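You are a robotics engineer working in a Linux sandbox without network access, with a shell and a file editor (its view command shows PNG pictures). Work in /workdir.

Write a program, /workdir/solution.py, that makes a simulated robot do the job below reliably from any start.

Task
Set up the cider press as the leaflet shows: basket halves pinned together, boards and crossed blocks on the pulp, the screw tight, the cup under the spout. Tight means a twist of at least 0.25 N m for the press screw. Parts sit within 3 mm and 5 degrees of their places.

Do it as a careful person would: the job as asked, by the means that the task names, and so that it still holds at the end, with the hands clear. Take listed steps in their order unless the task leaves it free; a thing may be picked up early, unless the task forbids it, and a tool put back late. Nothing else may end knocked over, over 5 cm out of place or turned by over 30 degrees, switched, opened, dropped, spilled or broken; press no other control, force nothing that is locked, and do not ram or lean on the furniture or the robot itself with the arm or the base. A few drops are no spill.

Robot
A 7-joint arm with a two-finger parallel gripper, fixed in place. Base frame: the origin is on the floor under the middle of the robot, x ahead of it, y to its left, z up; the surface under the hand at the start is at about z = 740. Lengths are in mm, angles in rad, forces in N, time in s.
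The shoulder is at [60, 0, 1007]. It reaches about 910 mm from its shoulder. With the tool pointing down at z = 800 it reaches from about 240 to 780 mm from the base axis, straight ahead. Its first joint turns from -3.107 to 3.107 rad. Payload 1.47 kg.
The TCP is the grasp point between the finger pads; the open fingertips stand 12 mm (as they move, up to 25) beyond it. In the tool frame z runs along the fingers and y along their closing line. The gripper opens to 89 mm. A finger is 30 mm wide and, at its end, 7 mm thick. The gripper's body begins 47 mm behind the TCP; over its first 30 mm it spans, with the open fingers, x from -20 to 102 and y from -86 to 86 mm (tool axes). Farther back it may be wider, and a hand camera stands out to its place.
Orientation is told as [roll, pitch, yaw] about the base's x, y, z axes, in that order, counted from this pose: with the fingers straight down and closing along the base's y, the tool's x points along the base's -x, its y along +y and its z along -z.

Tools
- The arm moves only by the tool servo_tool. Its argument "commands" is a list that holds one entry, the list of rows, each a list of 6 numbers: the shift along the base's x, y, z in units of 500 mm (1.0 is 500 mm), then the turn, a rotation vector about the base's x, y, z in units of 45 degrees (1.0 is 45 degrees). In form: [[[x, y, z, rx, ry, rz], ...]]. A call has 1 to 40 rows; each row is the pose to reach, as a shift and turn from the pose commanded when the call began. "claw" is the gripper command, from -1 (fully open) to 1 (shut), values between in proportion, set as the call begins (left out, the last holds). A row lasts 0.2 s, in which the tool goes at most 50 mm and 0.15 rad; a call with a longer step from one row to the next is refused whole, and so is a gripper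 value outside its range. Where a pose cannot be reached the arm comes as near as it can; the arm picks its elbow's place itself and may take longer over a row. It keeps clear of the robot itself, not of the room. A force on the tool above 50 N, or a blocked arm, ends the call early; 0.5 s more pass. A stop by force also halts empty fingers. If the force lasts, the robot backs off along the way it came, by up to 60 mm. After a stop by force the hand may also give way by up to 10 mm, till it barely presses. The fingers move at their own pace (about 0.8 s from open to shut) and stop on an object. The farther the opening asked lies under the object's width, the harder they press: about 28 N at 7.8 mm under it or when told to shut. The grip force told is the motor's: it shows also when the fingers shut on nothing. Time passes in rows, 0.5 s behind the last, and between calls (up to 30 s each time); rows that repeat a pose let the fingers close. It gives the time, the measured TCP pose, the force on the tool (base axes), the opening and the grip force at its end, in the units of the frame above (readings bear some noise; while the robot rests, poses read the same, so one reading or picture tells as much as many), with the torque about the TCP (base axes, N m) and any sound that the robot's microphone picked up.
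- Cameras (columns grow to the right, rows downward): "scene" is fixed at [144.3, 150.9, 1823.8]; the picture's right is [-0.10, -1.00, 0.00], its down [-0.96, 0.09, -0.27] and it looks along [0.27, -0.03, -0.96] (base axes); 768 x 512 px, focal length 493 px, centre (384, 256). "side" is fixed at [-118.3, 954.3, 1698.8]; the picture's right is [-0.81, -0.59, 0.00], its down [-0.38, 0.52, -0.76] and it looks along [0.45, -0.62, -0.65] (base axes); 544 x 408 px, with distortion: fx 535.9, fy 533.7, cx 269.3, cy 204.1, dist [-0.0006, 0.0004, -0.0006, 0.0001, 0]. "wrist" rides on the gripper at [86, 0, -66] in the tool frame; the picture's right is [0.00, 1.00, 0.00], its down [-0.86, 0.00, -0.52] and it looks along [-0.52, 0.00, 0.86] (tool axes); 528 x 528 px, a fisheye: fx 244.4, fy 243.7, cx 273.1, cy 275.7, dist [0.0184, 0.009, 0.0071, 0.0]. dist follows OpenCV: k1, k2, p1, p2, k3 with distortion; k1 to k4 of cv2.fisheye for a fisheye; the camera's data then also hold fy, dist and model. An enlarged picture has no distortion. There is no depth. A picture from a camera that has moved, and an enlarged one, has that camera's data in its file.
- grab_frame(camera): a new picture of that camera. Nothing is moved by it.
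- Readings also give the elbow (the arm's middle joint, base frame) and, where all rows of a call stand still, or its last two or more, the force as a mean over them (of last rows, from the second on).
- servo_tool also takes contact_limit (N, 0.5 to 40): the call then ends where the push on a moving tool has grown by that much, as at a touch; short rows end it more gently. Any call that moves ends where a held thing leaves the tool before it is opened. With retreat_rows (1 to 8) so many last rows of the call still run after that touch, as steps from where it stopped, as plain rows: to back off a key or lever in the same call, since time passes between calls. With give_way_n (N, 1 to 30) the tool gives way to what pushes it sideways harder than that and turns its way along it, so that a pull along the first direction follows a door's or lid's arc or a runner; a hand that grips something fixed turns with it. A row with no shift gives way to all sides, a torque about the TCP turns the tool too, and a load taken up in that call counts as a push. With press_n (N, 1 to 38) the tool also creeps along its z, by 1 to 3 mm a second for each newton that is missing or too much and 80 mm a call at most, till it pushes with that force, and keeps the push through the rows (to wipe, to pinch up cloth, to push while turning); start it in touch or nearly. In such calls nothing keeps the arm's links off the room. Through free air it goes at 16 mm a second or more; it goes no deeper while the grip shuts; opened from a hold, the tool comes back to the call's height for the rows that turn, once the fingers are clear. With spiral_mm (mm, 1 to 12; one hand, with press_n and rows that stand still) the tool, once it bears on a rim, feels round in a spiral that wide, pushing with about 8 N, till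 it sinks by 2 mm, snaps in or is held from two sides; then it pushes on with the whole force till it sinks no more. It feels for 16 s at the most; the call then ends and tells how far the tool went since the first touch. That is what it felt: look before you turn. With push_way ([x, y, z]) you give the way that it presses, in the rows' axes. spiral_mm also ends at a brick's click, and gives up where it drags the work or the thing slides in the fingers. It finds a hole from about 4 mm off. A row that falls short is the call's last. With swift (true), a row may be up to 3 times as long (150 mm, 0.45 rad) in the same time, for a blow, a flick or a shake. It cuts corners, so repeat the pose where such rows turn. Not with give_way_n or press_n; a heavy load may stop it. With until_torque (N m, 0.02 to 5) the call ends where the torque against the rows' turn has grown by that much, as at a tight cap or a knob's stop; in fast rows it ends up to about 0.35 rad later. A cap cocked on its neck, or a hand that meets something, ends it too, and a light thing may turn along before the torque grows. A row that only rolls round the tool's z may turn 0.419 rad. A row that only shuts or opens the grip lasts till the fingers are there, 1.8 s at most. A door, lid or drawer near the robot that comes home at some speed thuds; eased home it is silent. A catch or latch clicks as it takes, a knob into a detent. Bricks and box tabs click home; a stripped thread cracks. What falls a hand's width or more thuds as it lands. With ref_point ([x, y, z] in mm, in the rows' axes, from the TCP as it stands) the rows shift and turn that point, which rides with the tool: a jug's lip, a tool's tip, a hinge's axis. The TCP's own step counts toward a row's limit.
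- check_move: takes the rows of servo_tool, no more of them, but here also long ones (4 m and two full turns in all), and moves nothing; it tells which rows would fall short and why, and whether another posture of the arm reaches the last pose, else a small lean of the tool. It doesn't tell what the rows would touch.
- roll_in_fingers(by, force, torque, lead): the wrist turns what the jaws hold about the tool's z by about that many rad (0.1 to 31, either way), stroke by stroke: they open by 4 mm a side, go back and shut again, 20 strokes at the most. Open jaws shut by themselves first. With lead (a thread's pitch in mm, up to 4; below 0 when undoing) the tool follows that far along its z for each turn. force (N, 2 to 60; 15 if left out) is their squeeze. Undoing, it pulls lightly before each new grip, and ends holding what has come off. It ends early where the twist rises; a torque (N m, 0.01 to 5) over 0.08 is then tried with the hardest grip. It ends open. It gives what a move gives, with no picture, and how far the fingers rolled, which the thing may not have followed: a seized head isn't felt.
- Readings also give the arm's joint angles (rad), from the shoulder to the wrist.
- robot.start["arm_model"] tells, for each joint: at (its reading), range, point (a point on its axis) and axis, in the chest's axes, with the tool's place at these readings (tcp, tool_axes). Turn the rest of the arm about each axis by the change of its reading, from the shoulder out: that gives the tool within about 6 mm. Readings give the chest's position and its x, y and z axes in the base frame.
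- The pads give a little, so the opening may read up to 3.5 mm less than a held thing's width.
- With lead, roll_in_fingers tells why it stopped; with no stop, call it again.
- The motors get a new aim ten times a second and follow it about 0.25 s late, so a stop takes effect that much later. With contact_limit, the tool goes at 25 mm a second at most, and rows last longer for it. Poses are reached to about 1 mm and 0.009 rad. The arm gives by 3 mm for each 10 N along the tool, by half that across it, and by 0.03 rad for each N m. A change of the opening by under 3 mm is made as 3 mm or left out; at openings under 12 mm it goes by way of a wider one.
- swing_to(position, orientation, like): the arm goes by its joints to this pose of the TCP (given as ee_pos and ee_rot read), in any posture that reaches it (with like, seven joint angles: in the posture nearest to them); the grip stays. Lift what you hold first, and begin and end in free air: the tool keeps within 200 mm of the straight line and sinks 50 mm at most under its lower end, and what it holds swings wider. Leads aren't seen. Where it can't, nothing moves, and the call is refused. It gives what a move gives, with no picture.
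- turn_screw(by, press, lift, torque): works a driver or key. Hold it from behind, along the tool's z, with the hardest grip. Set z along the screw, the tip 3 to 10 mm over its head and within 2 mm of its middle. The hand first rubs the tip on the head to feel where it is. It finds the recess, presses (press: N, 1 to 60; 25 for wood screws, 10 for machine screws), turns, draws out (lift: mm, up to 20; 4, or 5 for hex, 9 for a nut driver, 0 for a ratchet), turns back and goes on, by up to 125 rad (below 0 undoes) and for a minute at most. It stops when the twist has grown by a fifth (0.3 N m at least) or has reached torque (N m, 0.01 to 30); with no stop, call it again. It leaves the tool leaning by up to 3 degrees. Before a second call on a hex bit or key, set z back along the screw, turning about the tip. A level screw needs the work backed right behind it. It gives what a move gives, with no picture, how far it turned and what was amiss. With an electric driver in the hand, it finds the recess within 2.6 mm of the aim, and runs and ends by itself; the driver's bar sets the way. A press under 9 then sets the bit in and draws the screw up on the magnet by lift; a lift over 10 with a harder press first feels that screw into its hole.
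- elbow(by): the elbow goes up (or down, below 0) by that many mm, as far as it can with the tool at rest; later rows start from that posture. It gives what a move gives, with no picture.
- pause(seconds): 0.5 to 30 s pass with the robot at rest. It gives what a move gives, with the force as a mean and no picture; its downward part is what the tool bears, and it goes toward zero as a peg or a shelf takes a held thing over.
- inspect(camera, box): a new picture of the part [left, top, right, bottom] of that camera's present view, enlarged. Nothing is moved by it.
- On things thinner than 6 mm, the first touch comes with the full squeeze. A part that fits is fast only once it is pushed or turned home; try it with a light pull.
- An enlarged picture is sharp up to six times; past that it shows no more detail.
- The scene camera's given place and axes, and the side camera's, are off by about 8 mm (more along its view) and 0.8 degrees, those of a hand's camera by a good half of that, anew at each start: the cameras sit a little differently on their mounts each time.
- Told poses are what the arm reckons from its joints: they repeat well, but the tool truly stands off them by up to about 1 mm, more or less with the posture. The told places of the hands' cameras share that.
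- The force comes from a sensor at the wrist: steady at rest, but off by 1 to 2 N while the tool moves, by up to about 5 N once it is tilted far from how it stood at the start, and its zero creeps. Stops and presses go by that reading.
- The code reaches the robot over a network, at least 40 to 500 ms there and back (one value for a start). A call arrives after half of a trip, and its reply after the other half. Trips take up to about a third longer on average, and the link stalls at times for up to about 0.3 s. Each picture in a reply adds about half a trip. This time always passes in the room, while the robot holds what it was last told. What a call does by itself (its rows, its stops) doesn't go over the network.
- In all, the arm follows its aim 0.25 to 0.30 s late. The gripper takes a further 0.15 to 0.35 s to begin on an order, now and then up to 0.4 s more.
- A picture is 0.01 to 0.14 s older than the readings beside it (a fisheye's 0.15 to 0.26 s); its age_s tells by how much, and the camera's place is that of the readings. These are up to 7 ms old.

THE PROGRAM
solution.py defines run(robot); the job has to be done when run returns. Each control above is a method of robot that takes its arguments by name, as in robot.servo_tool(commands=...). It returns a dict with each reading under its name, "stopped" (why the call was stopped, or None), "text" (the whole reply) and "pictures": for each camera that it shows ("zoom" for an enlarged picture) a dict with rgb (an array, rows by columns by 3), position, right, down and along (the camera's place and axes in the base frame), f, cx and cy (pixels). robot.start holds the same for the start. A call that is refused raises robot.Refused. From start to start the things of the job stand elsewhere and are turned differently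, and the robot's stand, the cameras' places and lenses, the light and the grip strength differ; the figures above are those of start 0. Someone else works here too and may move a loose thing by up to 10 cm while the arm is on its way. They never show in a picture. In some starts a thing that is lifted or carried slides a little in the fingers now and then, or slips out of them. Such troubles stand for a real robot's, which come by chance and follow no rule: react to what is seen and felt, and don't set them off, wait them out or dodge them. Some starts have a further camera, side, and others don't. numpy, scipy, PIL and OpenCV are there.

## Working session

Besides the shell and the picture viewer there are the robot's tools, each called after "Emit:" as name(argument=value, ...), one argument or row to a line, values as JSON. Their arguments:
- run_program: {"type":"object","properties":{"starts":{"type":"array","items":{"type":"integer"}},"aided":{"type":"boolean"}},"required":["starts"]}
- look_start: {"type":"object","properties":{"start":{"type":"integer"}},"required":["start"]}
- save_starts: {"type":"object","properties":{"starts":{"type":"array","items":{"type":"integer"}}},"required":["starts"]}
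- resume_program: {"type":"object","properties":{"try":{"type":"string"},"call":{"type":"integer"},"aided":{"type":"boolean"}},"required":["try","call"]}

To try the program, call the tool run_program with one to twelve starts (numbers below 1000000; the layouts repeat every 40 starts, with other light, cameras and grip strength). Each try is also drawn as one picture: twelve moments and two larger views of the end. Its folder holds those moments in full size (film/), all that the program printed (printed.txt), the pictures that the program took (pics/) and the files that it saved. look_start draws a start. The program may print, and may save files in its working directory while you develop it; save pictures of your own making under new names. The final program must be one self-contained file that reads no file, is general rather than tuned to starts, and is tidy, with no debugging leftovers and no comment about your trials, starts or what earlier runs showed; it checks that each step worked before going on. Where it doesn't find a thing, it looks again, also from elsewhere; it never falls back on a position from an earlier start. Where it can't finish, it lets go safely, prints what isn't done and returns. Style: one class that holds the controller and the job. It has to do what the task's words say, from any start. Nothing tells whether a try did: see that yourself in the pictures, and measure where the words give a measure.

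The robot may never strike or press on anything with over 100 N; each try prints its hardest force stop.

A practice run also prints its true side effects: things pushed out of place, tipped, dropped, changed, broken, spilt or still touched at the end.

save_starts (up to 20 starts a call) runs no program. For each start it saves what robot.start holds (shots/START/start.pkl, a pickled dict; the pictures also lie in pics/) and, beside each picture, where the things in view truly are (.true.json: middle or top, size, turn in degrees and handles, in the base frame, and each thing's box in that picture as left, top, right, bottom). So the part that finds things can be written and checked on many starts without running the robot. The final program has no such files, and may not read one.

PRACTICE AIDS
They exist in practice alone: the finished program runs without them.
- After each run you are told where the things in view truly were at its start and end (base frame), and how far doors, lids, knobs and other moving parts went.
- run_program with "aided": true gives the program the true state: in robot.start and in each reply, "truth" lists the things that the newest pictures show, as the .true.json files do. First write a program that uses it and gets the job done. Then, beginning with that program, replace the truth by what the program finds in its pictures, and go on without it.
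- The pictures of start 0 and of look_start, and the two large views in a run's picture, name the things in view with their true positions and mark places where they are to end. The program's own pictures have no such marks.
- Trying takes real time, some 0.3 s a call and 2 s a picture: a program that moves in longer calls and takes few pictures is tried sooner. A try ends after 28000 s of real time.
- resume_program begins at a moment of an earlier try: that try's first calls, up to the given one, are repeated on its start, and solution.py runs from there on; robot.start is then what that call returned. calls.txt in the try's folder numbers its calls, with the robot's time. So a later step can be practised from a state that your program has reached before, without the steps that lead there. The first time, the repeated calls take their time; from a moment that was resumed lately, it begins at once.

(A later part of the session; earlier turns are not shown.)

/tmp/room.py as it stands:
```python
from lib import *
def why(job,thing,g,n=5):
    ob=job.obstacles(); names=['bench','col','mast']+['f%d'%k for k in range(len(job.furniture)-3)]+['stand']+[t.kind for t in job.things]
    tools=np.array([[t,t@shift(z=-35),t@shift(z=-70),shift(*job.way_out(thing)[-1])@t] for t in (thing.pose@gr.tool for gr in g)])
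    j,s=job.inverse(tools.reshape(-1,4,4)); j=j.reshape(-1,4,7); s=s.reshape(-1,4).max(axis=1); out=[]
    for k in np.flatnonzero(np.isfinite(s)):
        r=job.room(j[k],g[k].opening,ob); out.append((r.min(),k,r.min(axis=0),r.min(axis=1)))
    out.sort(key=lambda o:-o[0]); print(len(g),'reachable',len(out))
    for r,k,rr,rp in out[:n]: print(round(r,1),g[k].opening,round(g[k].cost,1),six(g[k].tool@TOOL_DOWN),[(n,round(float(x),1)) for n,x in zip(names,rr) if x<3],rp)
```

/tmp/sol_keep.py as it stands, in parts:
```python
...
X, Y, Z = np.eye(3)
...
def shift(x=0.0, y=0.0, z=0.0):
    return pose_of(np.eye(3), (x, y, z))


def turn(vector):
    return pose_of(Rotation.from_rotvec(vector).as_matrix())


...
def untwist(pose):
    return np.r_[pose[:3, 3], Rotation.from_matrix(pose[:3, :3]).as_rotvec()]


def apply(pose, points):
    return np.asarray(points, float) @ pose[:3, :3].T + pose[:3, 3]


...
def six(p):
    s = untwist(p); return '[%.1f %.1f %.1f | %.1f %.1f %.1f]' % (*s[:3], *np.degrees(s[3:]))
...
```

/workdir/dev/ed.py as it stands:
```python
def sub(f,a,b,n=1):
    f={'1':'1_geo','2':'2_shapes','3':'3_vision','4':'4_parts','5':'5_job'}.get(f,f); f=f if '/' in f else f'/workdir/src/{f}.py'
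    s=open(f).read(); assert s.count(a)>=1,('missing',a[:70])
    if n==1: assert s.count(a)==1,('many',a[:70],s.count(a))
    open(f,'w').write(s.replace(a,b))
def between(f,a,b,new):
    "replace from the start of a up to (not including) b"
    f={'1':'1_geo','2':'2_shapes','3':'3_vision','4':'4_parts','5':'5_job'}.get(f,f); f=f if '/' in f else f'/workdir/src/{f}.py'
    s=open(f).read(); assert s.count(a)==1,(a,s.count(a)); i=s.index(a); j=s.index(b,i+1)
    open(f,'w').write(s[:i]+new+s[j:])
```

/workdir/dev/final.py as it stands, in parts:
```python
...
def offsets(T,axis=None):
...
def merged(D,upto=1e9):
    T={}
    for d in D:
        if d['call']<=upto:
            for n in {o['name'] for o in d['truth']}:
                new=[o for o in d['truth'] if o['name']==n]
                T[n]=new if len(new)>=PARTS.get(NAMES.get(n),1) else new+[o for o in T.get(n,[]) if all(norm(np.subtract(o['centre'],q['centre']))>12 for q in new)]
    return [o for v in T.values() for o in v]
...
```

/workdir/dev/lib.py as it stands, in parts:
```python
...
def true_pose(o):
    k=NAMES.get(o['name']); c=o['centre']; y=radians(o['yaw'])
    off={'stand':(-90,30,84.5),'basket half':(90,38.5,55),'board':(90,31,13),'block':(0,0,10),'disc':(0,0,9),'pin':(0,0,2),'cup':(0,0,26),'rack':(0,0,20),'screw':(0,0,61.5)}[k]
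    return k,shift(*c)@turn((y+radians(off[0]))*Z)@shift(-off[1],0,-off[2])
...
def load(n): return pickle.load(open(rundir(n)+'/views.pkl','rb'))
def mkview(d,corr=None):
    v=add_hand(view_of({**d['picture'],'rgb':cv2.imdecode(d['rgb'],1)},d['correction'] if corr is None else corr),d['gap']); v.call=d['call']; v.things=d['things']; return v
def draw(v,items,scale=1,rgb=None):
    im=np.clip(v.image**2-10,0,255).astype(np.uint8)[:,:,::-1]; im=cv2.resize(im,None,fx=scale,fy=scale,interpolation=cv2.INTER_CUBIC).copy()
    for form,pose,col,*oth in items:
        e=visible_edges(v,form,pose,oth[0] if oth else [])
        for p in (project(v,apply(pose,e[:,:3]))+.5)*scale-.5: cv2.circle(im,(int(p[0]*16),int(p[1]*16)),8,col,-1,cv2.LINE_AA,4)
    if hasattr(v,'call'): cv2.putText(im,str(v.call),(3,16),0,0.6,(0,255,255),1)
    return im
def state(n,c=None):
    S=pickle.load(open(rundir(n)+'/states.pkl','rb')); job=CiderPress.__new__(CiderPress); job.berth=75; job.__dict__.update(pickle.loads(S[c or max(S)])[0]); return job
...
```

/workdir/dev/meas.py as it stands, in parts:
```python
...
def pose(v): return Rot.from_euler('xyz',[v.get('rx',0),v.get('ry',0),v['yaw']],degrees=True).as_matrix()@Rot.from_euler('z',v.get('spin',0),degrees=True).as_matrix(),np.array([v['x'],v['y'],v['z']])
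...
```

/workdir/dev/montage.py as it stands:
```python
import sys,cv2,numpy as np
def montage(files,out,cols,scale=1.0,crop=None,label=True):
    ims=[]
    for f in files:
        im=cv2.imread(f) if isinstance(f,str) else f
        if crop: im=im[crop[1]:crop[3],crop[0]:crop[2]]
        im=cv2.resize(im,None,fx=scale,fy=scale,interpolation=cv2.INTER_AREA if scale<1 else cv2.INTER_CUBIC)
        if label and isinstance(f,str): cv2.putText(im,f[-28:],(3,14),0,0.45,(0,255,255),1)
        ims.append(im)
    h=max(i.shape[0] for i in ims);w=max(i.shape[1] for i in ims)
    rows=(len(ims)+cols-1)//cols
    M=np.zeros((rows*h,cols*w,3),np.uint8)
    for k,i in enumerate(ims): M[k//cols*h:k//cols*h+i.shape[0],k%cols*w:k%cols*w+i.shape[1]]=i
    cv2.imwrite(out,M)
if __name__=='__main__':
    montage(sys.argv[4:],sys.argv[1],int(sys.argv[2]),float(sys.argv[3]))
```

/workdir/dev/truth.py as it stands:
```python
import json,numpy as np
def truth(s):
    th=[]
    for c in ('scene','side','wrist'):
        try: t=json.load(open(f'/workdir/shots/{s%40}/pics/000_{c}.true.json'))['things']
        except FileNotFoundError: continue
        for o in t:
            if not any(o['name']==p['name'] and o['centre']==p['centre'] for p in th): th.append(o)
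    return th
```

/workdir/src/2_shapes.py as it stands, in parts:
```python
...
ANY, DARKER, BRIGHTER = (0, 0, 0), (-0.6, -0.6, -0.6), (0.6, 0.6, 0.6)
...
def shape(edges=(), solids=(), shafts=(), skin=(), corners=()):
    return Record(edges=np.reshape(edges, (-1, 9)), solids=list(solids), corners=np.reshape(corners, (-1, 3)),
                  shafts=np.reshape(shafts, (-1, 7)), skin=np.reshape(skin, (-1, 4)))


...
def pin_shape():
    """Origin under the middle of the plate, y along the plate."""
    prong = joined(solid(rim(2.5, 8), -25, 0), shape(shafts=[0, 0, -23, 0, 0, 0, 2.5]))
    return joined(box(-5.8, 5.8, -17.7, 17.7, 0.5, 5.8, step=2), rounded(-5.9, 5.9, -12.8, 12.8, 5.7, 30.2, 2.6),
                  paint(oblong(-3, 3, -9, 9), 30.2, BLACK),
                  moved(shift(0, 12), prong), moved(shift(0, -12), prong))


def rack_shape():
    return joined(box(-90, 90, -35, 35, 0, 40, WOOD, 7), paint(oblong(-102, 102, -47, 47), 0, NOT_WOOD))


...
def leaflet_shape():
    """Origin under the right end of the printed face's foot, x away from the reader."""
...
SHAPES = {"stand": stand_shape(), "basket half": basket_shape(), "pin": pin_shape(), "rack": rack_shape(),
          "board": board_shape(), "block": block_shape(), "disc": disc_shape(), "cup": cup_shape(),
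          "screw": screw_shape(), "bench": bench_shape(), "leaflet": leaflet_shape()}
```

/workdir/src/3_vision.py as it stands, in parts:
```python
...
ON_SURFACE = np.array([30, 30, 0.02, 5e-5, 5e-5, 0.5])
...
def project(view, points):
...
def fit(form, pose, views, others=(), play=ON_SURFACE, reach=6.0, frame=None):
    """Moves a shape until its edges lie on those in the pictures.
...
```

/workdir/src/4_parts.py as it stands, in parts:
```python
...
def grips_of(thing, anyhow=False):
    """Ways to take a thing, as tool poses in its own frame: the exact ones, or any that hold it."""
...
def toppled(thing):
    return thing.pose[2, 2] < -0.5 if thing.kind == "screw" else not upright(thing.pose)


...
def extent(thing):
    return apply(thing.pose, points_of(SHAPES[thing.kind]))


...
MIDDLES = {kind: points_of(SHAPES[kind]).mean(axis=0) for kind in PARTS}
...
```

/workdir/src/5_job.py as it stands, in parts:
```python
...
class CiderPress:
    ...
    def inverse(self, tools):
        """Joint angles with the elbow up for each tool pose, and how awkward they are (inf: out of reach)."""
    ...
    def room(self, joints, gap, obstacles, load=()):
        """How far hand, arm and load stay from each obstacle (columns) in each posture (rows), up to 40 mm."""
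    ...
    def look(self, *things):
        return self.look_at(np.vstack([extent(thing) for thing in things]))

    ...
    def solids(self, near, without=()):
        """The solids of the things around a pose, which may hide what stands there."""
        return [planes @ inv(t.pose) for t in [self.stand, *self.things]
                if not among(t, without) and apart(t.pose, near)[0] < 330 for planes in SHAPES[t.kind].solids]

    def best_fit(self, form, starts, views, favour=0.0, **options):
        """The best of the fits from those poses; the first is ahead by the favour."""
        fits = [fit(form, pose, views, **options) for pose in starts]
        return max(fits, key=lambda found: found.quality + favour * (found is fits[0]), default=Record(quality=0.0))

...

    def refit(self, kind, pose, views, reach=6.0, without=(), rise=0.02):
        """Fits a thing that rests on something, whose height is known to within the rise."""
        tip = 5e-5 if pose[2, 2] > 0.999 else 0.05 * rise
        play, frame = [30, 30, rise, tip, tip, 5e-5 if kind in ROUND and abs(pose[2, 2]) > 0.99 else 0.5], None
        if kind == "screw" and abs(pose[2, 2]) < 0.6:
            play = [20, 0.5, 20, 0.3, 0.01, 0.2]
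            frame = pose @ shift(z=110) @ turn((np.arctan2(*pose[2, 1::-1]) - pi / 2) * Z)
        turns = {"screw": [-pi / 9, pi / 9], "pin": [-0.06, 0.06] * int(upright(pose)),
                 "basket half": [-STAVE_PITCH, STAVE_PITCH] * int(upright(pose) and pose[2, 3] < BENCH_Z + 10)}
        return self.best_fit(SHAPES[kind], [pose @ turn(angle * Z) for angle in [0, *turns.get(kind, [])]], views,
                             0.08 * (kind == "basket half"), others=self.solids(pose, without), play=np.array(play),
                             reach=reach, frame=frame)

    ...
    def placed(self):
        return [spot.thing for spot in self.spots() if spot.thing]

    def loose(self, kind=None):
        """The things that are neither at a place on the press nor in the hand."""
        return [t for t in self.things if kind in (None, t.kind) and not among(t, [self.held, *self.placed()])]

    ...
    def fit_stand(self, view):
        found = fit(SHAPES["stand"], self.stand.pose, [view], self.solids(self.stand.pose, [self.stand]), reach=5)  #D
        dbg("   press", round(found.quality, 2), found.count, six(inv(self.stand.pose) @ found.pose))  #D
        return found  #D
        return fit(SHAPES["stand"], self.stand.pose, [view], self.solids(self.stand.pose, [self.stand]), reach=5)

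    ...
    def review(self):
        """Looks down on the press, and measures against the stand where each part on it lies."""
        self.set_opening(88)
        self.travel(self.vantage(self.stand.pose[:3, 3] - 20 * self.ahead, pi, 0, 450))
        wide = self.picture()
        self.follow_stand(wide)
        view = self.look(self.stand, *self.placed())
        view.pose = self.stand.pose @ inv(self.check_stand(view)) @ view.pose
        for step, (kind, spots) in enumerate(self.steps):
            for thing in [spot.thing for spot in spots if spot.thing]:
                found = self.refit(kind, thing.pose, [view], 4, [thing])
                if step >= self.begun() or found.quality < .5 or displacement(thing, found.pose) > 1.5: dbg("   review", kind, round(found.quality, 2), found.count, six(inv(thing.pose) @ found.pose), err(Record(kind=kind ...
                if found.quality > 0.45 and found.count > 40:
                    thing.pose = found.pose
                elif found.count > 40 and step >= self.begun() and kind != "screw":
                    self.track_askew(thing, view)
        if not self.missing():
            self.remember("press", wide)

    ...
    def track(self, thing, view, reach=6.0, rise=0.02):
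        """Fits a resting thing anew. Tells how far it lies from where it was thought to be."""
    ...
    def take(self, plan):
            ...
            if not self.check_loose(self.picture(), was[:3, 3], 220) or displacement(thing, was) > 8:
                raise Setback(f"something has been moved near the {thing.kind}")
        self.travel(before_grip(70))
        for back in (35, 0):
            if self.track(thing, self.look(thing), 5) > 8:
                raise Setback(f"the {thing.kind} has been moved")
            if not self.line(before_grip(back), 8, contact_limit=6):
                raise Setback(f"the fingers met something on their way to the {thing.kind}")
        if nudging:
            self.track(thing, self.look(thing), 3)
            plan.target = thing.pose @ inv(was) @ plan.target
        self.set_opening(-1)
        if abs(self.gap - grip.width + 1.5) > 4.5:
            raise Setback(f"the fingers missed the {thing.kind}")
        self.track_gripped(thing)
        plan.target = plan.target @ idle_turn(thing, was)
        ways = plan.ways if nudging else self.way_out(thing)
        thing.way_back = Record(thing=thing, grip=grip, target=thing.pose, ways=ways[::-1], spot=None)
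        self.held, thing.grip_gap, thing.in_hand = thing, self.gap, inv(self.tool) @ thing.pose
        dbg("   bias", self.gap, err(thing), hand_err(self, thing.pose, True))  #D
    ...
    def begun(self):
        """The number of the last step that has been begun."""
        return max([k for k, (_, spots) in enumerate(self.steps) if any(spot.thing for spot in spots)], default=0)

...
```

```bash
cd /workdir; export OMP_NUM_THREADS=1; cat > /tmp/p.py <<'E'
import sys; sys.path.insert(0,'/workdir/dev'); from final import *
rows=[]
for r in (30,31,32,35,38):
    for d in sorted(glob.glob(f'/workdir/runs/{r:03d}_*')):
        s=d.split('start')[1]; D=load(f'{r}_{s}'); o=offsets(merged(D))
        if any(x[1] is None or norm(x[1][:2])>10 for x in o): continue
        rows.append((r,s,[norm(x[1]*[1,1,x[0]!='screw']) for x in o],[x[2] for x in o]))
P=np.array([r[2] for r in rows]); Y=np.abs(np.array([r[3] for r in rows]))
print(len(rows)); print('pos max',P.max(0)); print('pos p90',np.percentile(P,90,axis=0)); print('yaw max',Y.max(0)); print('yaw p90',np.percentile(Y,90,axis=0))
for r in rows:
    if max(r[2])>2.3 or max(np.abs(r[3]))>2.9: print(r[0],r[1],np.array(r[2]).round(1),np.array(r[3]).round(1)[:10])
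D=load('38_128'); last=None
for d in D:
    if 100<d['call']<260:
        t=[(np.round(o['centre'],1).tolist(),o['yaw']) for o in d['truth'] if o['name']=='locking pin' and o['centre'][2]>900 and o['centre'][2]<926]
        if t!=last: print(d['call'],t)
        last=t
print([ (o['name'],o['centre'],o['yaw']) for o in D[-1]['truth'] if o['name'] in('press stand','basket half')])
E
python3 /tmp/p.py | cut -c1-200 | head -50
```

```text
48
pos max [2.25 2.5  2.39 2.44 2.25 2.79 2.52 2.25 2.21 2.3  1.69 0.82 2.34]
pos p90 [1.89 1.75 1.56 1.57 2.   2.   1.73 1.58 1.49 1.7  1.33 0.65 1.93]
yaw max [1. 1. 4. 2. 1. 1. 1. 1. 1. 1. 0. 0. 0.]
yaw p90 [1. 1. 2. 2. 1. 1. 1. 1. 1. 1. 0. 0. 0.]
30 66 [1.7 0.7 2.4 1.5 1.  2.  1.5 0.1 0.1 1.1 1.  0.1 2.3] [-1. -1.  2.  0. -0.  0. -1.  0. -1. -0.]
30 68 [0.7 1.2 0.1 1.1 1.  0.  0.3 0.9 0.4 0.4 0.8 0.5 0.8] [0. 0. 3. 0. 1. 0. 0. 1. 0. 0.]
31 69 [1.  0.6 0.5 2.4 0.4 0.9 0.4 1.6 0.7 1.2 1.2 0.3 1.8] [-1.  0. -1.  0.  0.  0.  0.  0.  0.  0.]
32 116 [1.9 1.9 1.6 1.6 2.3 2.8 2.5 1.6 1.  1.9 1.5 0.5 0.2] [0. 0. 1. 0. 1. 0. 0. 0. 1. 0.]
32 117 [0.5 2.5 1.4 1.4 1.  2.  0.  1.4 1.4 2.2 1.4 0.  1.4] [-1.  0.  0.  0. -1.  0. -1. -1.  0. -1.]
32 79 [1.6 1.6 0.7 1.5 1.  2.4 0.9 1.6 1.4 1.  1.2 0.6 1.7] [0. 0. 2. 0. 0. 1. 1. 0. 1. 0.]
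32 92 [0.4 2.3 1.  1.7 1.3 0.6 0.4 1.  1.5 0.5 1.6 0.8 2.3] [-0.  0. -2. -2. -1.  0.  0. -1. -1. -1.]
38 128 [2.1 1.1 1.5 1.2 1.7 1.8 1.7 1.9 1.  1.7 1.2 0.7 0.7] [ 0.  0. -4.  0. -1.  0.  0.  0.  0.  0.]
101 []
107 [([329.0, 513.0, 924.0], -40.0)]
136 [([456.0, 406.0, 924.0], -40.0), ([329.0, 512.0, 924.0], -40.0)]
154 [([456.0, 406.0, 924.0], -40.0)]
156 [([456.0, 406.0, 924.0], -40.0), ([329.0, 512.0, 924.0], -44.0)]
[('press stand', [372.0, 436.0, 824.0], -40.0), ('basket half', [368.0, 431.0, 879.0], 140.0), ('basket half', [417.0, 488.0, 879.0], -40.0)]
```

```bash
cd /workdir; awk '$1>=142 && $1<=162' runs/038_start128/dbg.txt | cut -c1-170; grep -h "grip pin" runs/03[0-8]_*/dbg.txt | wc -l; for d in runs/03[0-8]_*; do n=$(grep -c "grip pin" $d/dbg.txt 2>/dev/null); [ "$n" -gt 2 ] && echo -n "$(basename $d):$n "; done
```

```text
142    press 0.78 338 [-0.1 0.1 0.0 | 0.0 0.0 -0.0]
142    review basket half 0.77 370 [0.5 -0.8 0.0 | 0.0 0.0 1.2] E(1.6 0.2 0.0) z84.0
142    review pin 0.58 132 [-0.1 -0.8 -0.0 | 0.0 0.0 3.5] E(0.8 0.6 0.0) z182.0
142    review pin 0.7 132 [1.7 0.4 -0.0 | 0.0 0.0 0.3] E(2.5 -0.9 -0.0) z182.0
142 CHECKPOINT
142 grip pin [0.0 0.0 40.4 | -0.0 -0.0 -90.0] 22 1.53 to [0.0 -83.0 182.0 | 0.0 0.0 90.0] 
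145    track pin 0.97 0.38 134 [1.0 -0.6 0.0 | 0.0 -0.0 -2.3]
147    track pin 1.0 1.0 109 [-0.6 0.2 0.0 | 0.0 -0.0 -0.9]
149    track pin 0.98 1.0 97 [-0.1 -0.6 0.0 | 0.0 -0.0 -0.4]
151    track pin 0.95 1.0 96 [-0.2 0.0 -0.0 | -0.0 0.0 0.7]
151    bias 12.1 E(0.3 -0.3 0.0) z182.0 
154    held 0.88 1.0 109 [-0.4 -0.0 0.3 | 0.1 0.6 -0.0] 12.1 T(0.0 -0.1 -0.3) M(0.0 -0.1 0.3) tilt 0/1
156    held 0.85 1.0 114 [-0.4 -0.0 0.3 | 0.2 0.6 -0.0] 12.1 T(0.0 -0.2 0.1) M(-0.0 -0.2 0.3) tilt 0/1
156    short 0.1 [-0.7 -0.9  2.5] E(0.5 -0.5 0.1) z182.1
161    press 0.65 335 [-0.3 -0.5 0.0 | 0.0 0.0 0.5]
162    press 0.8 334 [-0.0 0.1 0.0 | 0.0 0.0 0.0]
162    review pin 0.59 134 [-0.7 0.9 -0.0 | 0.0 -0.0 -0.6] E(0.5 0.7 0.0) z182.0
162    review pin 0.69 132 [0.0 -0.0 -0.0 | 0.0 0.0 -0.2] E(2.5 -1.0 -0.0) z182.0
162 CHECKPOINT
162 grip board [30.0 0.0 38.6 | -0.0 -0.0 -90.0] 24 2.14 to [0.4 0.0 159.0 | 0.0 0.0 0.0] 
150
031_start70:3 031_start75:4 031_start78:4 032_start107:3 032_start116:3 032_start79:5 032_start87:3 034_start147:3 034_start82:6 034_start83:4 034_start84:3 034_start85:3 035_start105:3 035_start121:3 035_start123:3 035_start99:4 038_start124:7 038_start125:3 038_start126:4 038_start128:3 bash: [: : integer expected
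```

```bash
cd /workdir; cat src/3_vision.py
```

```text
# ---------------------------------------------------------------- seeing

ON_SURFACE = np.array([30, 30, 0.02, 5e-5, 5e-5, 0.5])
AT_JOINT = np.array([5, 5, 0.02, 5e-5, 5e-5, 0.003])
IN_FINGERS = np.array([0.7, 0.3, 10, 0.01, 0.03, 0.01])
ROLLED = np.array([3, 3, 3, 0.1, 0.1, 0.1])
ANYHOW = np.array([30, 30, 30, 0.3, 0.3, 0.3])
SCATTER = qmc.Halton(6, seed=0).random(2200)
TILE_EDGES = np.array([95, 212, 329, 446])


def view_of(picture, correction=np.eye(4)):
    axes = Rotation.from_matrix(np.array([picture[k] for k in ("right", "down", "along")]).T).as_matrix()
    told = pose_of(axes, picture["position"])
    rgb = picture["rgb"].astype(np.float32)
    logs = np.log(cv2.GaussianBlur(rgb, (0, 0), 0.7) + 5)
    tones = np.dstack([logs[..., 1], logs[..., 0] - logs[..., 2], logs[..., 0] - logs[..., 1]])
    return Record(told=told, pose=told @ correction, focal=np.array([picture["f"], picture.get("fy", picture["f"])]),
                  centre=np.array([picture["cx"], picture["cy"]]), size=np.array(rgb.shape[1::-1]),
                  fisheye=picture["dist"] if picture.get("model") == "fisheye" else None,
                  image=np.sqrt(rgb + 10), blurred={}, tones=tones, grey=grey_of(tones),
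                  hand=[], hand_corners=[], tiles={})


def grey_of(tones):
    """Brightness, warmth and redness of the plain grey things in a picture."""
    flat = tones[::4, ::4].reshape(-1, 3)
    flat = flat[(flat[:, 0] > 3.8) & (flat[:, 0] < 5.05) & (flat[:, 1] < 0.15) & (flat[:, 1] > -0.45)]
    return np.median(flat, axis=0) if len(flat) > 200 else np.array([4.6, -0.08, -0.03])


def project(view, points):
    local = (points - view.pose[:3, 3]) @ view.pose[:3, :3]
    if view.fisheye is None:
        return local[..., :2] / np.maximum(local[..., 2:], 1e-3) * view.focal + view.centre
    angle = np.arctan2(norm(local[..., :2], axis=-1), local[..., 2])
    radius = angle * np.polyval([*view.fisheye[::-1], 1], angle ** 2)
    return unit(local[..., :2]) * radius[..., None] * view.focal + view.centre


def in_picture(view, pixels):
    inside = ((pixels > 3) & (pixels < view.size - 4)).all(axis=-1)
    return inside if view.fisheye is None else inside & (norm(pixels - view.centre, axis=-1) < 1.1 * view.focal[0])


def sample(image, pixels):
    pixels = np.clip(pixels, -9, 9999).astype(np.float32)
    return cv2.remap(image, pixels[..., 0], pixels[..., 1], cv2.INTER_LINEAR, borderMode=cv2.BORDER_REPLICATE)


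def blurred(view, step):
    """The picture, smoothed for sampling at steps of so many pixels."""
    level = max(1, round(step / 0.6))
    if level not in view.blurred:
        view.blurred[level] = cv2.GaussianBlur(view.image, (0, 0), 0.3 + 0.5 * level)
    return view.blurred[level]


def colours(view, pixels):
    """How well the pixels match each colour class, from 0 to 1."""
    bright, warm, red = np.moveaxis(sample(view.tones, pixels) - view.grey.astype(np.float32), -1, 0)
    warm = ramp(warm, 0.17, 0.33)
    wood = warm * ramp(red, 0.75, 0.55)
    return np.stack([wood, ramp(red, 0.3, 0.55), ramp(bright, -0.05, -0.35) * (1 - warm / 2),
                     ramp(bright, 0.1, 0.35), 1 - warm])


def outline_of(form, eye):
    """The shape's edges, with the flanks of its round shafts as seen from the eye."""
    pieces = [form.edges]
    for *ends, radius in form.shafts:
        a, b = np.reshape(ends, (2, 3))
        axis = unit(b - a)
        toward = (eye - a) - ((eye - a) @ axis) * axis
        lean = min(radius / norm(toward), 0.99)
        for side in (-1, 1):
            offset = radius * (lean * unit(toward) + side * np.sqrt(1 - lean ** 2) * np.cross(axis, unit(toward)))
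            pieces.append(stroke(a + offset, b + offset, step=min(3, norm(b - a) / 8)).edges)
    return np.vstack(pieces)


def visible_edges(view, form, pose, others):
    """The edges that this view can show, in the shape's own frame."""
    eye = view.pose[:3, 3]
    own_eye = apply(inv(pose), eye)
    edges = outline_of(form, own_eye)
    edges = edges[norm(np.cross(edges[:, 3:6], unit(own_eye - edges[:, :3])), axis=1) > 0.2]
    edges = edges[in_picture(view, project(view, apply(pose, edges[:, :3])))]
    edges = edges[~hidden(edges[:, :3], own_eye, form.solids)]
    return edges[~hidden(apply(pose, edges[:, :3]), eye, view.hand + others)]


def scan(view, edges, pose, reach):
    """Measures the contrast in the picture across each edge, out to the reach on either side."""
    points = apply(pose, edges[:, :3])
    pixels = project(view, points)
    slopes = (project(view, points[:, None] + 0.1 * np.eye(3)) - pixels[:, None]) / 0.1
    along = unit(np.einsum("nk,nkj->nj", edges[:, 3:6] @ pose[:3, :3].T, slopes))
    across = along[:, ::-1] * [-1, 1]
    normals = np.einsum("nkj,nj->nk", slopes, across)
    scale = norm(normals, axis=1)
    pixel = 1 / np.median(scale)
    step = max(pixel / 2, reach / 50, 0.12)
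    count = max(int(reach / step), 4)
    offsets = step * np.arange(-count - 1, count + 2)
    line = pixels[:, None] + (offsets * scale[:, None])[..., None] * across[:, None]
    image = blurred(view, step / pixel)
    profile = sum(sample(image, line + k * step / pixel * along[:, None]) for k in (-3, 0, 3)) / 3
    change = profile[:, 2:] - profile[:, :-2]
    wanted = np.maximum(np.einsum("nkc,nc->nk", change, edges[:, 6:]), 0)
    contrast = np.where(edges[:, 6:].any(axis=1)[:, None], wanted, norm(change, axis=2))
    return Record(points=points, normals=unit(normals), offsets=offsets[1:-1], step=step, contrast=contrast)


def nearest_edges(scanned):
    """The offset of the likeliest edge in each scan, and the weight that it deserves."""
    contrast, offsets = scanned.contrast, scanned.offsets
    middle = contrast[:, 1:-1]
    peaks = middle * ((middle >= contrast[:, 2:]) & (middle >= contrast[:, :-2]))
    best = (np.sqrt(peaks) * np.exp(-(offsets[1:-1] / offsets[-1]) ** 2)).argmax(axis=1)
    rows = np.arange(len(best))
    left, top, right = (contrast[rows, best + k] for k in range(3))
    fine = np.clip((left - right) / np.minimum(left - 2 * top + right, -1e-6), -1, 1) * scanned.step / 2
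    return offsets[best + 1] + fine, ramp(peaks[rows, best], 0.1, 0.45)


def leverage(scanned, frame):
    """How each edge moves across itself when its shape is twisted in that frame."""
    normals = scanned.normals @ frame[:3, :3]
    return np.c_[normals, np.cross(apply(inv(frame), scanned.points), normals)]


def solve(rows, offsets, weights, play, drift, tolerance):
    """Robust least squares; play holds each unknown near zero, counted from the drift so far."""
    step = np.zeros(len(play))
    for _ in range(6):
        trust = weights / (1 + ((offsets - rows @ step) / tolerance) ** 2)
        step = np.linalg.solve(rows.T @ (rows * trust[:, None]) + np.diag(1 / play ** 2),
                               rows.T @ (trust * offsets) - drift / play ** 2)
    return step


def best_twist(scans, frame, play, reach):
    """Tries many twists for the best match of edges, then ever closer ones around the best."""
    rows = [leverage(s, frame) for s in scans]
    lever = np.sqrt((np.vstack(rows) ** 2).mean(axis=0)) + 1e-6
    span = np.minimum(2 * play, reach * np.r_[1, 1, 1, 0.5 / lever[3:]])
    spacing = 2200 ** (-1 / max(3, np.sum(span * lever > 1)))
    shares = 2 * SCATTER - 1
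    while True:
        merit = 0
        for scanned, row in zip(scans, rows):
            strength = scanned.contrast / (scanned.contrast + 0.35)
            strength = maximum_filter1d(strength, 2 * int(1.1 * spacing * reach / scanned.step) + 1, axis=1)
            columns = np.rint(shares * span @ row.T / scanned.step).astype(int) + strength.shape[1] // 2
            merit = merit + strength[np.arange(len(row)), np.clip(columns, 0, strength.shape[1] - 1)].sum(axis=1)
        best = shares[np.argsort(-merit * (1 - 0.02 * (shares ** 2).sum(axis=1)))[:22]]
        if spacing < 0.1:
            return best[0] * span
        shares = np.repeat(best, 100, axis=0) + spacing * (3 * SCATTER - 1.5)
        spacing *= 0.6


def fit(form, pose, views, others=(), play=ON_SURFACE, reach=6.0, frame=None):
    """Moves a shape until its edges lie on those in the pictures.

    play tells how freely it may shift along and turn about the axes of frame (level and through
    its middle, if not given). The result's quality, from 0 to 1, tells how well edges and colours match.
    """
    others = list(others)
    if frame is None:
        frame = shift(*apply(pose, form.edges[:, :3].mean(axis=0)))
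    start, drift = inv(frame) @ pose, np.zeros(6)
    for stage, width in enumerate((1.6 * reach, max(reach / 3, 1.5), max(reach / 6, 1.5), 1.2, 1.0)):
        if stage < 2:
            seen = [(view, visible_edges(view, form, pose, others)) for view in views]
            seen = [(view, edges) for view, edges in seen if len(edges)]
            if sum(len(edges) for _, edges in seen) < 16:
                return Record(pose=pose, quality=0.0, edges=0.0, colour=0.0, alone=0.0, count=0)
        scans = [scan(view, edges, pose, width) for view, edges in seen]
        if stage == 0:
            drift += best_twist(scans, frame, play, reach)
        else:
            offsets, weights = np.hstack([nearest_edges(s) for s in scans])
            rows = np.vstack([leverage(s, frame) for s in scans])
            tolerance = scans[0].offsets[-1] / 3
            drift += solve(rows, offsets, weights, play, drift, tolerance)
        pose = frame @ twist(drift) @ start
    edges = np.mean(weights * (np.abs(offsets) < 1.7 * tolerance))
    colour, alone = colour_match(form, pose, views, others)
    return Record(pose=pose, quality=edges * (0.7 + 0.3 * colour), edges=edges, colour=colour, alone=alone,
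                  count=len(weights))


def colour_match(form, pose, views, others):
    """How well a shape has its colours, and how free of wood it is round about on its worse side, from 0 to 1."""
    placed, groups = moved(pose, form), ([], [], [])
    group = (form.skin[:, 3] == NOT_WOOD) * (1 + (form.skin[:, 1] > 0))
    for view in views:
        pixels = project(view, placed.skin[:, :3])
        shown = in_picture(view, pixels) & ~hidden(placed.skin[:, :3], view.pose[:3, 3],
                                                   placed.solids + view.hand + others)
        if shown.any():
            for k, matches in zip(np.flatnonzero(shown), colours(view, pixels[None, shown])[:, 0].T):
                groups[group[k]].append(matches[int(form.skin[k, 3])])
    return np.mean(groups[0] or 0.7), min(np.mean(side or 1.0) for side in groups[1:])


def uncovered(view, bodies=()):
    """A mask of the picture: 0 where the hand or one of the convex bodies (given by corners) shows, else 1."""
    free = np.ones(view.size[::-1], np.float32)
    for corners in [*view.hand_corners, *bodies]:
        cv2.fillConvexPoly(free, cv2.convexHull(project(view, corners).astype(np.int32)), 0)
    return free


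def edge_map(view):
    return norm(np.dstack([cv2.Sobel(blurred(view, 0.6), cv2.CV_32F, *d) / 8 for d in ((1, 0), (0, 1))]), axis=2)


def novelties(view, earlier, explained):
    """How plainly, and around which points on the bench, the view has edges that an earlier edge map lacks."""
    fresh = ramp(edge_map(view) - 1.2 * maximum_filter(earlier, 3), 0.08, 0.35)
    fresh *= cv2.erode(uncovered(view, explained), np.ones((7, 7)))
    steps = np.arange(-650, 650, 2.5)
    ground = np.dstack([*np.meshgrid(steps, steps), np.zeros((len(steps),) * 2)]) + [*view.pose[:2, 3], BENCH_Z + 8]
    pixels = project(view, ground)
    merit = cv2.GaussianBlur(sample(fresh, pixels) * in_picture(view, pixels), (0, 0), 9)
    peaks = (merit == maximum_filter(merit, 35)) & (merit > 0.02)
    dbg("   novel", np.sort(merit[peaks])[::-1][:6] * 100, *np.rint(ground[peaks][np.argsort(-merit[peaks])][:4, :2]))  #D
    return sorted(zip(merit[peaks], ground[peaks]), key=lambda peak: -peak[0])


def sightings(form, view, middle, half, yaws=(0, 2 * pi), cell=2.5, count=6):
    """Poses on the bench, in a square about the middle, where the shape's top matches the picture."""
    above = np.array([0, 0, 1e5])
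    edges = outline_of(form, above)
    edges = edges[(np.abs(edges[:, 5]) < 0.7) & ~hidden(edges[:, :3] + [0, 0, 0.2], above, form.solids)]
    tops = np.lexsort((-edges[:, 2], *np.rint(edges[:, :2]).T))
    edges = edges[tops[np.r_[True, np.diff(np.rint(edges[tops, :2]), axis=0).any(axis=1)]]]
    edges = edges[np.random.default_rng(0).permutation(len(edges))[:110]]
    skin = form.skin[~hidden(form.skin[:, :3], above, form.solids)]
    radius = norm(np.vstack([edges[:, :2], skin[:, :2]]), axis=1).max()
    border, size = int(radius / cell) + 2, 2 * int(half / cell) + 1
    steps = cell * (np.arange(size + 2 * border) - border - size // 2)
    ground = np.dstack(np.meshgrid(middle[0] + steps, middle[1] + steps))
    pixel = norm(view.pose[:3, 3] - [*middle[:2], BENCH_Z]) / view.focal[0]
    free = uncovered(view)

    @lru_cache(maxsize=None)
    def layer(z):
        pixels = project(view, np.dstack([ground, np.full(ground.shape[:2], BENCH_Z + z)]))
        shown = (in_picture(view, pixels) * sample(free, pixels)).astype(np.float32)
        plan = sample(blurred(view, 0.5 * cell / pixel), pixels)
        return [cv2.Sobel(plan, cv2.CV_32F, *d) / 8 * shown[..., None] for d in ((1, 0), (0, 1))], \
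            colours(view, pixels) * shown

    @lru_cache(maxsize=None)
    def strength(z, sector, change):
        (dx, dy), _ = layer(z)
        across, along = (np.sin(a) * dx - np.cos(a) * dy for a in (sector * pi / 8, (sector + 4) * pi / 8))
        contrast = across @ np.float32(change) if any(change) else norm(across, axis=2)
        contrast = np.maximum(contrast - 0.7 * norm(along, axis=2), 0)
        return cv2.blur(contrast / (contrast + 0.25), (2, 2)).astype(np.float32)

    def summed(maps, points):
        total = np.zeros((size, size), np.float32)
        for chart, (x, y) in zip(maps, np.rint(points[:, :2] / cell).astype(int) + border):
            total += chart[y:y + size, x:x + size]
        return total / len(points)

    level = lambda z: 6 * round(z / 6)
    best, best_yaw = np.zeros((size, size), np.float32), np.zeros((size, size))
    for yaw in np.arange(*yaws, 1.5 * cell / min(radius, 120)):
        turned = moved(turn(yaw * Z), shape(edges, skin=skin))
        sectors = np.rint(np.arctan2(turned.edges[:, 4], turned.edges[:, 3]) * 8 / pi).astype(int)
        merit = summed([strength(level(e[2]), s % (16 if e[6:].any() else 8), tuple(e[6:]))
                        for e, s in zip(edges, sectors)], turned.edges)
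        for group in (skin[:, 3] == NOT_WOOD, skin[:, 3] != NOT_WOOD):
            if group.any():
                merit *= 0.2 + summed([layer(level(z))[1][int(c)] for *_, z, c in skin[group]], turned.skin[group])
        best_yaw[merit > best] = yaw
        best = np.maximum(best, merit)
    rows, columns = np.nonzero((best == maximum_filter(best, int(20 / cell))) & (best > 0.4 * best.max()))
    order = np.argsort(-best[rows, columns])[:count]
    return [shift(*ground[r + border, c + border], BENCH_Z) @ turn(best_yaw[r, c] * Z)
            for r, c in zip(rows[order], columns[order])]
```

```bash
cd /workdir; grep "pin" runs/038_start124/dbg.txt | grep "grip\|review\|track" | sed -n 1,60p | cut -c1-120 | awk '{ if ($2=="track" && prev=="track") {last=$0} else { if (last!="") print last; last=""; print }; prev=$2 }' | head -48
```

```text
112 grip pin [-0.0 0.0 40.3 | 0.0 -0.0 0.0] 36 2.08 to [0.0 83.0 182.0 | 0.0 0.0 90.0] 
118    track pin 0.92 0.8 121 [-0.4 1.0 0.0 | -0.0 0.0 -0.7]
123    track pin 1.0 1.0 94 [0.2 -0.7 -0.0 | -0.0 -0.0 0.2]
146    review pin 0.73 132 [-1.9 -0.1 -0.0 | 0.0 0.0 0.3] E(0.9 -2.0 0.0) z182.0
146 grip pin [-0.0 -0.0 40.4 | 0.0 -0.0 90.0] 22 1.5 to [0.0 83.0 182.0 | 0.0 0.0 90.0] 
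149    track pin 1.0 0.0 104 [1.7 0.9 -0.0 | -0.0 0.0 -0.4]
155    track pin 1.0 0.53 85 [0.3 -0.0 -0.0 | -0.0 -0.0 -1.5]
166    review pin 0.67 132 [-1.6 -0.1 -0.0 | 0.0 0.0 -0.9] E(0.9 -2.4 0.0) z182.0
166 grip pin [0.0 3.8 42.6 | -7.9 -7.9 -89.8] 22 1.56 to [0.0 -83.0 182.0 | 0.0 0.0 90.0] 
171    track pin 1.0 0.04 101 [-0.0 -0.3 0.0 | 0.0 -0.0 0.5]
176    track pin 0.97 0.79 91 [-0.5 -0.4 0.0 | 0.0 0.0 -3.2]
195    review pin 0.58 132 [1.2 -0.2 -0.0 | 0.0 0.0 3.5] E(0.8 -1.1 0.0) z182.0
195    review pin 0.77 134 [-1.1 0.4 -0.0 | -0.0 -0.0 4.9] E(0.2 -2.4 0.0) z182.0
195 grip pin [0.0 0.0 40.4 | -0.0 -0.0 -90.0] 22 1.5 to [0.0 -83.0 182.0 | 0.0 0.0 90.0] 
198    track pin 0.99 0.0 109 [-0.2 -0.3 0.0 | 0.0 0.0 0.5]
204    track pin 0.97 0.69 96 [-0.7 -0.2 -0.0 | 0.0 0.0 1.0]
215    review pin 0.6 134 [-0.1 -0.1 -0.0 | 0.0 -0.0 -0.7] E(0.2 -1.3 0.0) z182.0
215    review pin 0.77 134 [1.7 0.0 -0.0 | -0.0 -0.0 0.2] E(0.4 -0.7 0.0) z182.0
215 grip pin [-0.0 -0.0 40.4 | 0.0 -0.0 90.0] 22 1.5 to [0.0 83.0 182.0 | 0.0 0.0 90.0] 
218    track pin 0.95 0.34 134 [-0.5 0.7 -0.0 | 0.0 0.0 1.2]
224    track pin 0.98 0.89 93 [0.7 -0.0 -0.0 | -0.0 0.0 -0.3]
235    review pin 0.6 130 [0.2 -0.3 -0.0 | 0.0 0.0 0.4] E(0.8 -1.4 0.0) z182.0
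235    review pin 0.66 132 [-1.6 -0.3 -0.0 | -0.0 -0.0 -0.1] E(0.6 -2.6 0.0) z182.0
235 grip pin [-0.0 -0.0 40.4 | 0.0 -0.0 90.0] 22 1.5 to [0.0 83.0 182.0 | 0.0 0.0 90.0] 
238    track pin 0.93 0.0 104 [1.6 0.9 -0.0 | -0.0 -0.0 -0.4]
244    track pin 0.96 0.68 72 [1.5 -0.3 0.0 | -0.0 0.0 -4.0]
255    review pin 0.6 134 [-0.2 0.1 -0.0 | 0.0 -0.0 -0.2] E(1.0 -1.3 0.0) z182.0
255    review pin 0.79 133 [-2.7 -0.0 0.0 | -0.0 -0.0 4.1] E(1.0 -2.6 0.0) z182.0
255 grip pin [-0.0 -0.0 40.4 | 0.0 -0.0 90.0] 22 1.5 to [0.0 83.0 182.0 | 0.0 0.0 90.0] 
258    track pin 1.0 0.08 134 [1.6 0.8 0.0 | 0.0 0.0 0.9]
264    track pin 0.97 0.91 93 [0.6 0.1 -0.0 | -0.0 -0.0 0.1]
275    review pin 0.6 132 [-0.6 -0.3 -0.0 | -0.0 -0.0 -0.0] E(0.9 -0.6 0.0) z182.0
275    review pin 0.69 132 [-1.6 -0.4 -0.0 | 0.0 0.0 -0.6] E(0.4 -2.5 0.0) z182.0
357    review pin 0.63 132 [1.5 -0.0 -0.0 | 0.0 0.0 -0.2] E(0.6 -1.1 0.0) z182.0
437    review pin 0.6 131 [-1.5 -0.1 -0.0 | 0.0 -0.0 0.0] E(0.4 -2.5 0.0) z182.0
461    review pin 0.72 132 [1.5 0.1 -0.0 | 0.0 0.0 -0.2] E(0.6 -1.1 0.0) z182.0
```

```bash
cd /workdir; export OMP_NUM_THREADS=1; cat > /tmp/p.py <<'E'
import sys; sys.path.insert(0,'/workdir/dev'); from final import *
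ims=[]
for run,call in (('38_124',235),('38_124',255),('38_128',142),('38_128',211)):
    d=[d for d in load(run) if d['call']==call][0]; v=mkview(d); job=state(run,call)
    v.pose=job.stand.pose@inv(job.fit_stand(v).pose)@v.pose
    for t in job.placed():
        if t.kind=='pin':
            im=draw(v,[(SHAPES['pin'],t.pose,(0,255,0))],3); c=(project(v,apply(t.pose,[0,0,10]))*3).astype(int)
            raw=draw(v,[],3); raw=np.clip(255*(raw/255.)**0.6,0,255).astype(np.uint8)
            crop=lambda im: cv2.getRectSubPix(im,(300,300),(float(c[0]),float(c[1])))
            ims.append(np.vstack([crop(raw),crop(im)]))
print(v.size,v.focal)
cv2.imwrite('/tmp/m1.png',np.vstack([np.hstack(ims[:4]),np.hstack(ims[4:8])]))
E
python3 /tmp/p.py | tail -1
```

```text
[528 528] [582.9 582.9]
```

View /tmp/m1.png

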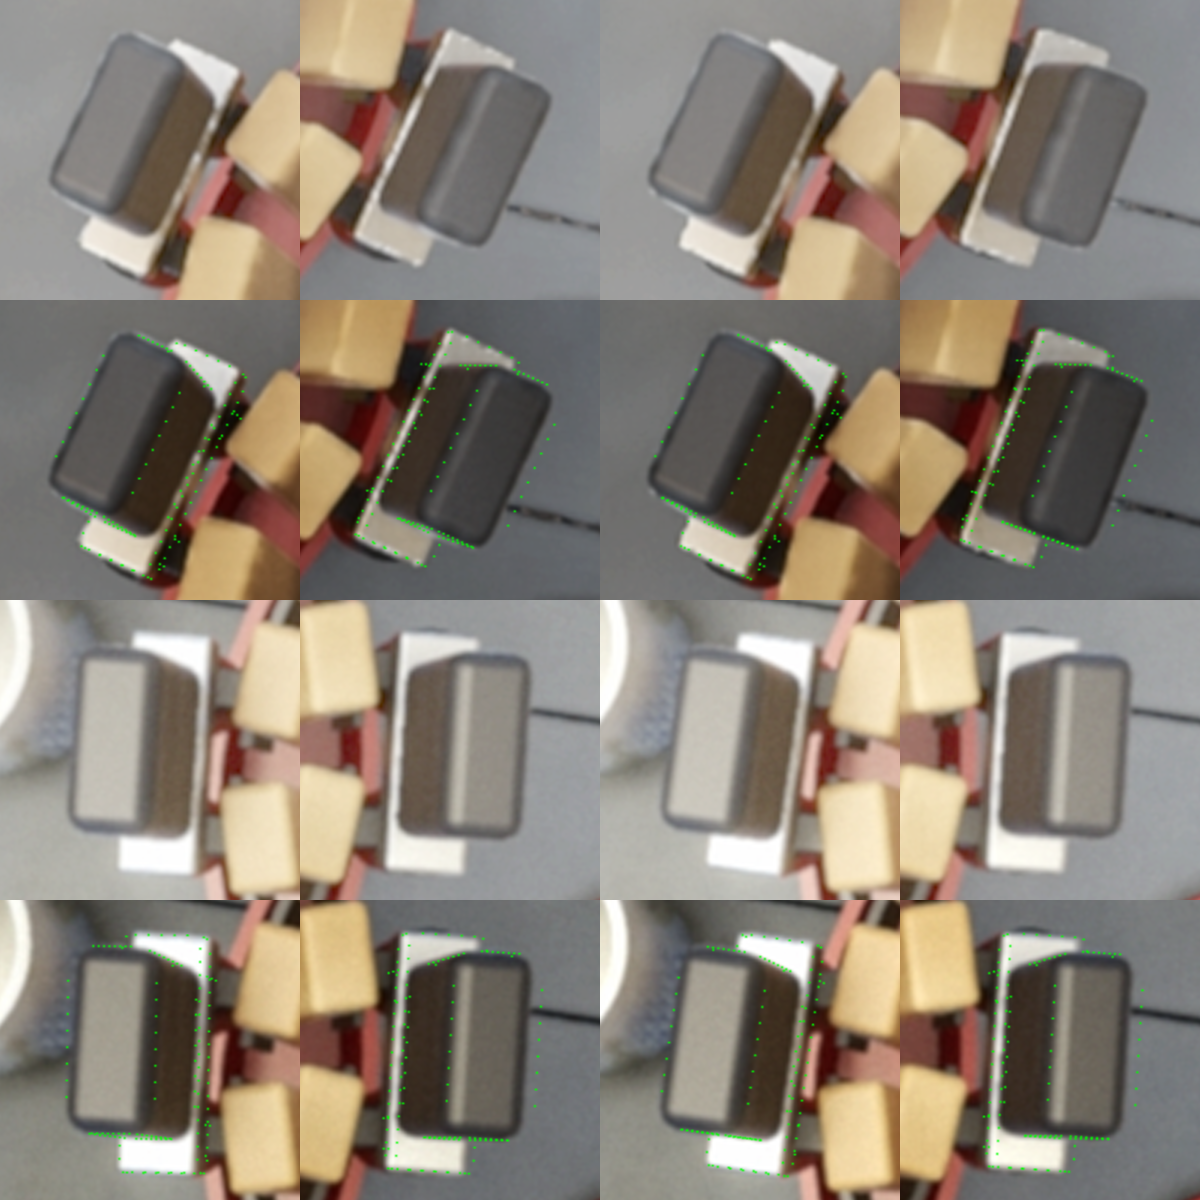

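```bash
cd /workdir; export OMP_NUM_THREADS=1; nproc; cat > /tmp/p.py <<'E'
import sys; sys.path.insert(0,'/workdir/dev'); from final import *
import lib; lib.VERBOSE=False
data=[]
for r in (31,32,35,38):
    for dd in sorted(glob.glob(f'/workdir/runs/{r:03d}_*')):
        s=dd.split('start')[1]; run=f'{r}_{s}'; D=load(run); S=pickle.load(open(dd+'/states.pkl','rb')); n=0
        for d in D:
            if d['call'] in S and n<3:
                job=state(run,d['call']); pins=[t for t in job.placed() if t.kind=='pin']
                if len(pins)==2 and job.begun()<3 and d['picture']['f']>300:
                    n+=1; v=mkview(d); v.pose=job.stand.pose@inv(job.fit_stand(v).pose)@v.pose; v.blurred={}
                    st=[true_pose(o)[1] for o in d['truth'] if o['name']=='press stand'][0]
                    for t in pins:
                        tp=[job.stand.pose@inv(st)@true_pose(o)[1] for o in d['truth'] if o['name']=='locking pin']
                        if not tp: continue
                        tp=min(tp,key=lambda p:norm(p[:2,3]-t.pose[:2,3])); tp[2,3]=t.pose[2,3]
                        if norm(tp[:2,3]-t.pose[:2,3])>6: continue
                        if (inv(t.pose)@tp)[0,0]<0: tp=tp@turn(pi*Z)
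                        data.append((run,d,v.pose,t.pose,tp,job.solids(t.pose,[t]),job.stand.pose,[h.pose for h in job.placed() if h.kind=='basket half']))
pickle.dump(data,open('/tmp/pins.pkl','wb')); print(len(data))
E
python3 /tmp/p.py | tail -1
cat > /tmp/q.py <<'E'
import sys; sys.path.insert(0,'/workdir/dev'); from final import *
data=pickle.load(open('/tmp/pins.pkl','rb'))
base=SHAPES['pin']; e=base.edges
def var(edges,shafts): return shape(edges,base.solids,shafts,base.skin,base.corners)
top=e[e[:,2]>5.7]; grip=base.shafts[:12]; hi=grip[(grip[:,2]>20)|(grip[:,5]>20)]
pol=top.copy(); pol[:,6:]=DARKER
V={'cur':base,'top':var(top,hi),'top2':var(top,np.vstack([hi,hi])),'pol':var(pol,hi),'pol2':var(pol,np.vstack([hi,hi]))}
R={k:[] for k in ['was']+list(V)}; rng=np.random.default_rng(0)
for run,d,vp,pose,tp,oth,st,halves in data:
    v=mkview(d); v.pose=vp; sgn=np.sign((inv(st)@pose)[1,3])
    def rec(k,p,q=0):
        dx=(inv(st)@p-inv(st)@tp)[:2,3]; R[k].append([dx[0],dx[1]*sgn,np.degrees(untwist(inv(tp)@p)[5]),q])
    rec('was',pose); start=tp@shift(*rng.normal(0,.8,2))@turn(rng.normal(0,.02)*Z)
    for k,f in V.items():
        b=max((fit(f,start@turn(a*Z),[v],oth,ON_SURFACE,4) for a in (0,-.06,.06)),key=lambda x:x.quality); rec(k,b.pose,b.quality)
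for k,r in R.items():
    r=np.array(r); print(k,'mean',r.mean(0),'sd',r.std(0)[:3],'max',np.abs(r).max(0)[:3],'yaw>2.5:',(np.abs(r[:,2])>2.5).sum(),'qmin',r[:,3].min().round(2))
E
python3 /tmp/q.py
```

```text
1
258
was mean [-0.13  0.26  0.21  0.  ] sd [0.67 0.82 0.94] max [1.99 2.35 4.08] yaw>2.5: 14 qmin 0.0
cur mean [-0.14  0.21  0.06  0.73] sd [0.66 0.78 1.26] max [1.92 2.17 4.45] yaw>2.5: 30 qmin 0.0
top mean [-0.08 -0.14  0.07  0.78] sd [0.66 0.54 0.54] max [2.08 1.89 4.16] yaw>2.5: 1 qmin 0.0
top2 mean [-0.09 -0.12  0.05  0.78] sd [0.66 0.57 0.51] max [2.09 2.21 1.96] yaw>2.5: 0 qmin 0.0
pol mean [-0.08 -0.17  0.05  0.78] sd [0.65 0.49 0.47] max [2.08 1.89 1.96] yaw>2.5: 0 qmin 0.0
pol2 mean [-0.08 -0.16  0.03  0.78] sd [0.66 0.49 0.49] max [2.09 1.89 1.96] yaw>2.5: 0 qmin 0.0
```

```bash
cd /workdir/dev; export OMP_NUM_THREADS=1; cat > /tmp/e.py <<'E'
from ed import *
sub('2','''def rack_shape():''','''def pin_top_shape():
    """The edges of a standing pin that a view from far above keeps apart; the grip's outline counts double."""
    form = pin_shape()
    outline = form.shafts[form.shafts[:, [2, 5]].max(axis=1) > 20]
    return shape(form.edges[form.edges[:, 2] > 5.7], form.solids, np.vstack([outline] * 2), form.skin, form.corners)


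def rack_shape():''')
sub('2','''"leaflet": leaflet_shape()}''','''"leaflet": leaflet_shape()}
FROM_ABOVE = {**SHAPES, "pin": pin_top_shape()}''')
sub('5','''without=(), rise=0.02):
        """Fits a thing that rests''','''without=(), rise=0.02, shapes=SHAPES):
        """Fits a thing that rests''')
sub('5','''return self.best_fit(SHAPES[kind], [pose @ turn(angle * Z) for angle in [0, *turns''','''return self.best_fit(shapes[kind], [pose @ turn(angle * Z) for angle in [0, *turns''')
sub('5','''found = self.refit(kind, thing.pose, [view], 4, [thing])''','''found = self.refit(kind, thing.pose, [view], 4, [thing], shapes=FROM_ABOVE)''')
sub('5','''        if nudging:
            self.track(thing, self.look(thing), 3)
            plan.target = thing.pose @ inv(was) @ plan.target
''','''        if nudging:  # the view from above tells the better how far to shift it, the close one how far to turn it
            self.track(thing, self.look(thing), 3)
            plan.target = shift(*apply(thing.pose - was, MIDDLES[thing.kind])) @ plan.target
''')
E
PYTHONPATH=.:$PYTHONPATH python3 /tmp/e.py; cat > /tmp/p.py <<'E'
exec(open('/tmp/room.py').read())
job=state('38_140',515); 
for t in job.things:
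    if t.kind=='basket half': print(six(t.pose),toppled(t))
t=[t for t in job.loose('basket half')][0]
g=grips_of(t); why(job,t,g,4)
P=extent(t); print('nearest',norm((P-job.base)[:,:2],axis=1).min(), job.base, P[norm((P-job.base)[:,:2],axis=1).argmin()])
tools=np.array([t.pose@gr.tool for gr in g]); j,s=job.inverse(tools); print('grip pose reachable',np.isfinite(s).sum())
w=norm(tools[:,:3,3]-247*tools[:,:3,2]-[60,0,1007],axis=1); print(np.sort(w)[:5])
E
python3 /tmp/p.py
```

```text
Traceback (most recent call last):
  File "/tmp/p.py", line 1, in <module>
    exec(open('/tmp/room.py').read())
    ~~~~^^^^^^^^^^^^^^^^^^^^^^^^^^^^^
  File "<string>", line 1, in <module>
ModuleNotFoundError: No module named 'lib'
```

```bash
cd /workdir/dev; export OMP_NUM_THREADS=1; PYTHONPATH=.:$PYTHONPATH python3 /tmp/p.py
```

```text
[639.7 280.3 740.0 | -0.0 0.0 89.8] False
[759.6 467.4 811.8 | 9.7 89.5 3.9] True
324 reachable 140
8.1 29 1.4 [63.7 20.3 108.9 | 0.0 -0.0 107.7] [] [ 8.08  9.63 40.    9.63]
8.1 29 1.4 [63.7 -20.3 108.9 | 0.0 -0.0 72.3] [] [ 8.08  9.63 40.    9.63]
8.1 29 1.4 [63.7 -20.3 108.9 | -0.0 -0.0 -107.7] [] [ 8.08  9.63 40.    9.63]
8.1 29 1.2 [66.8 -0.0 108.9 | 0.0 -0.0 90.0] [] [ 8.08  9.63 40.    9.63]
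nearest 569.798819225872 [  60.1    0.2 1007. ] [550.82 289.8  825.  ]
grip pose reachable 178
[439.73 439.73 439.73 439.73 440.75]
```

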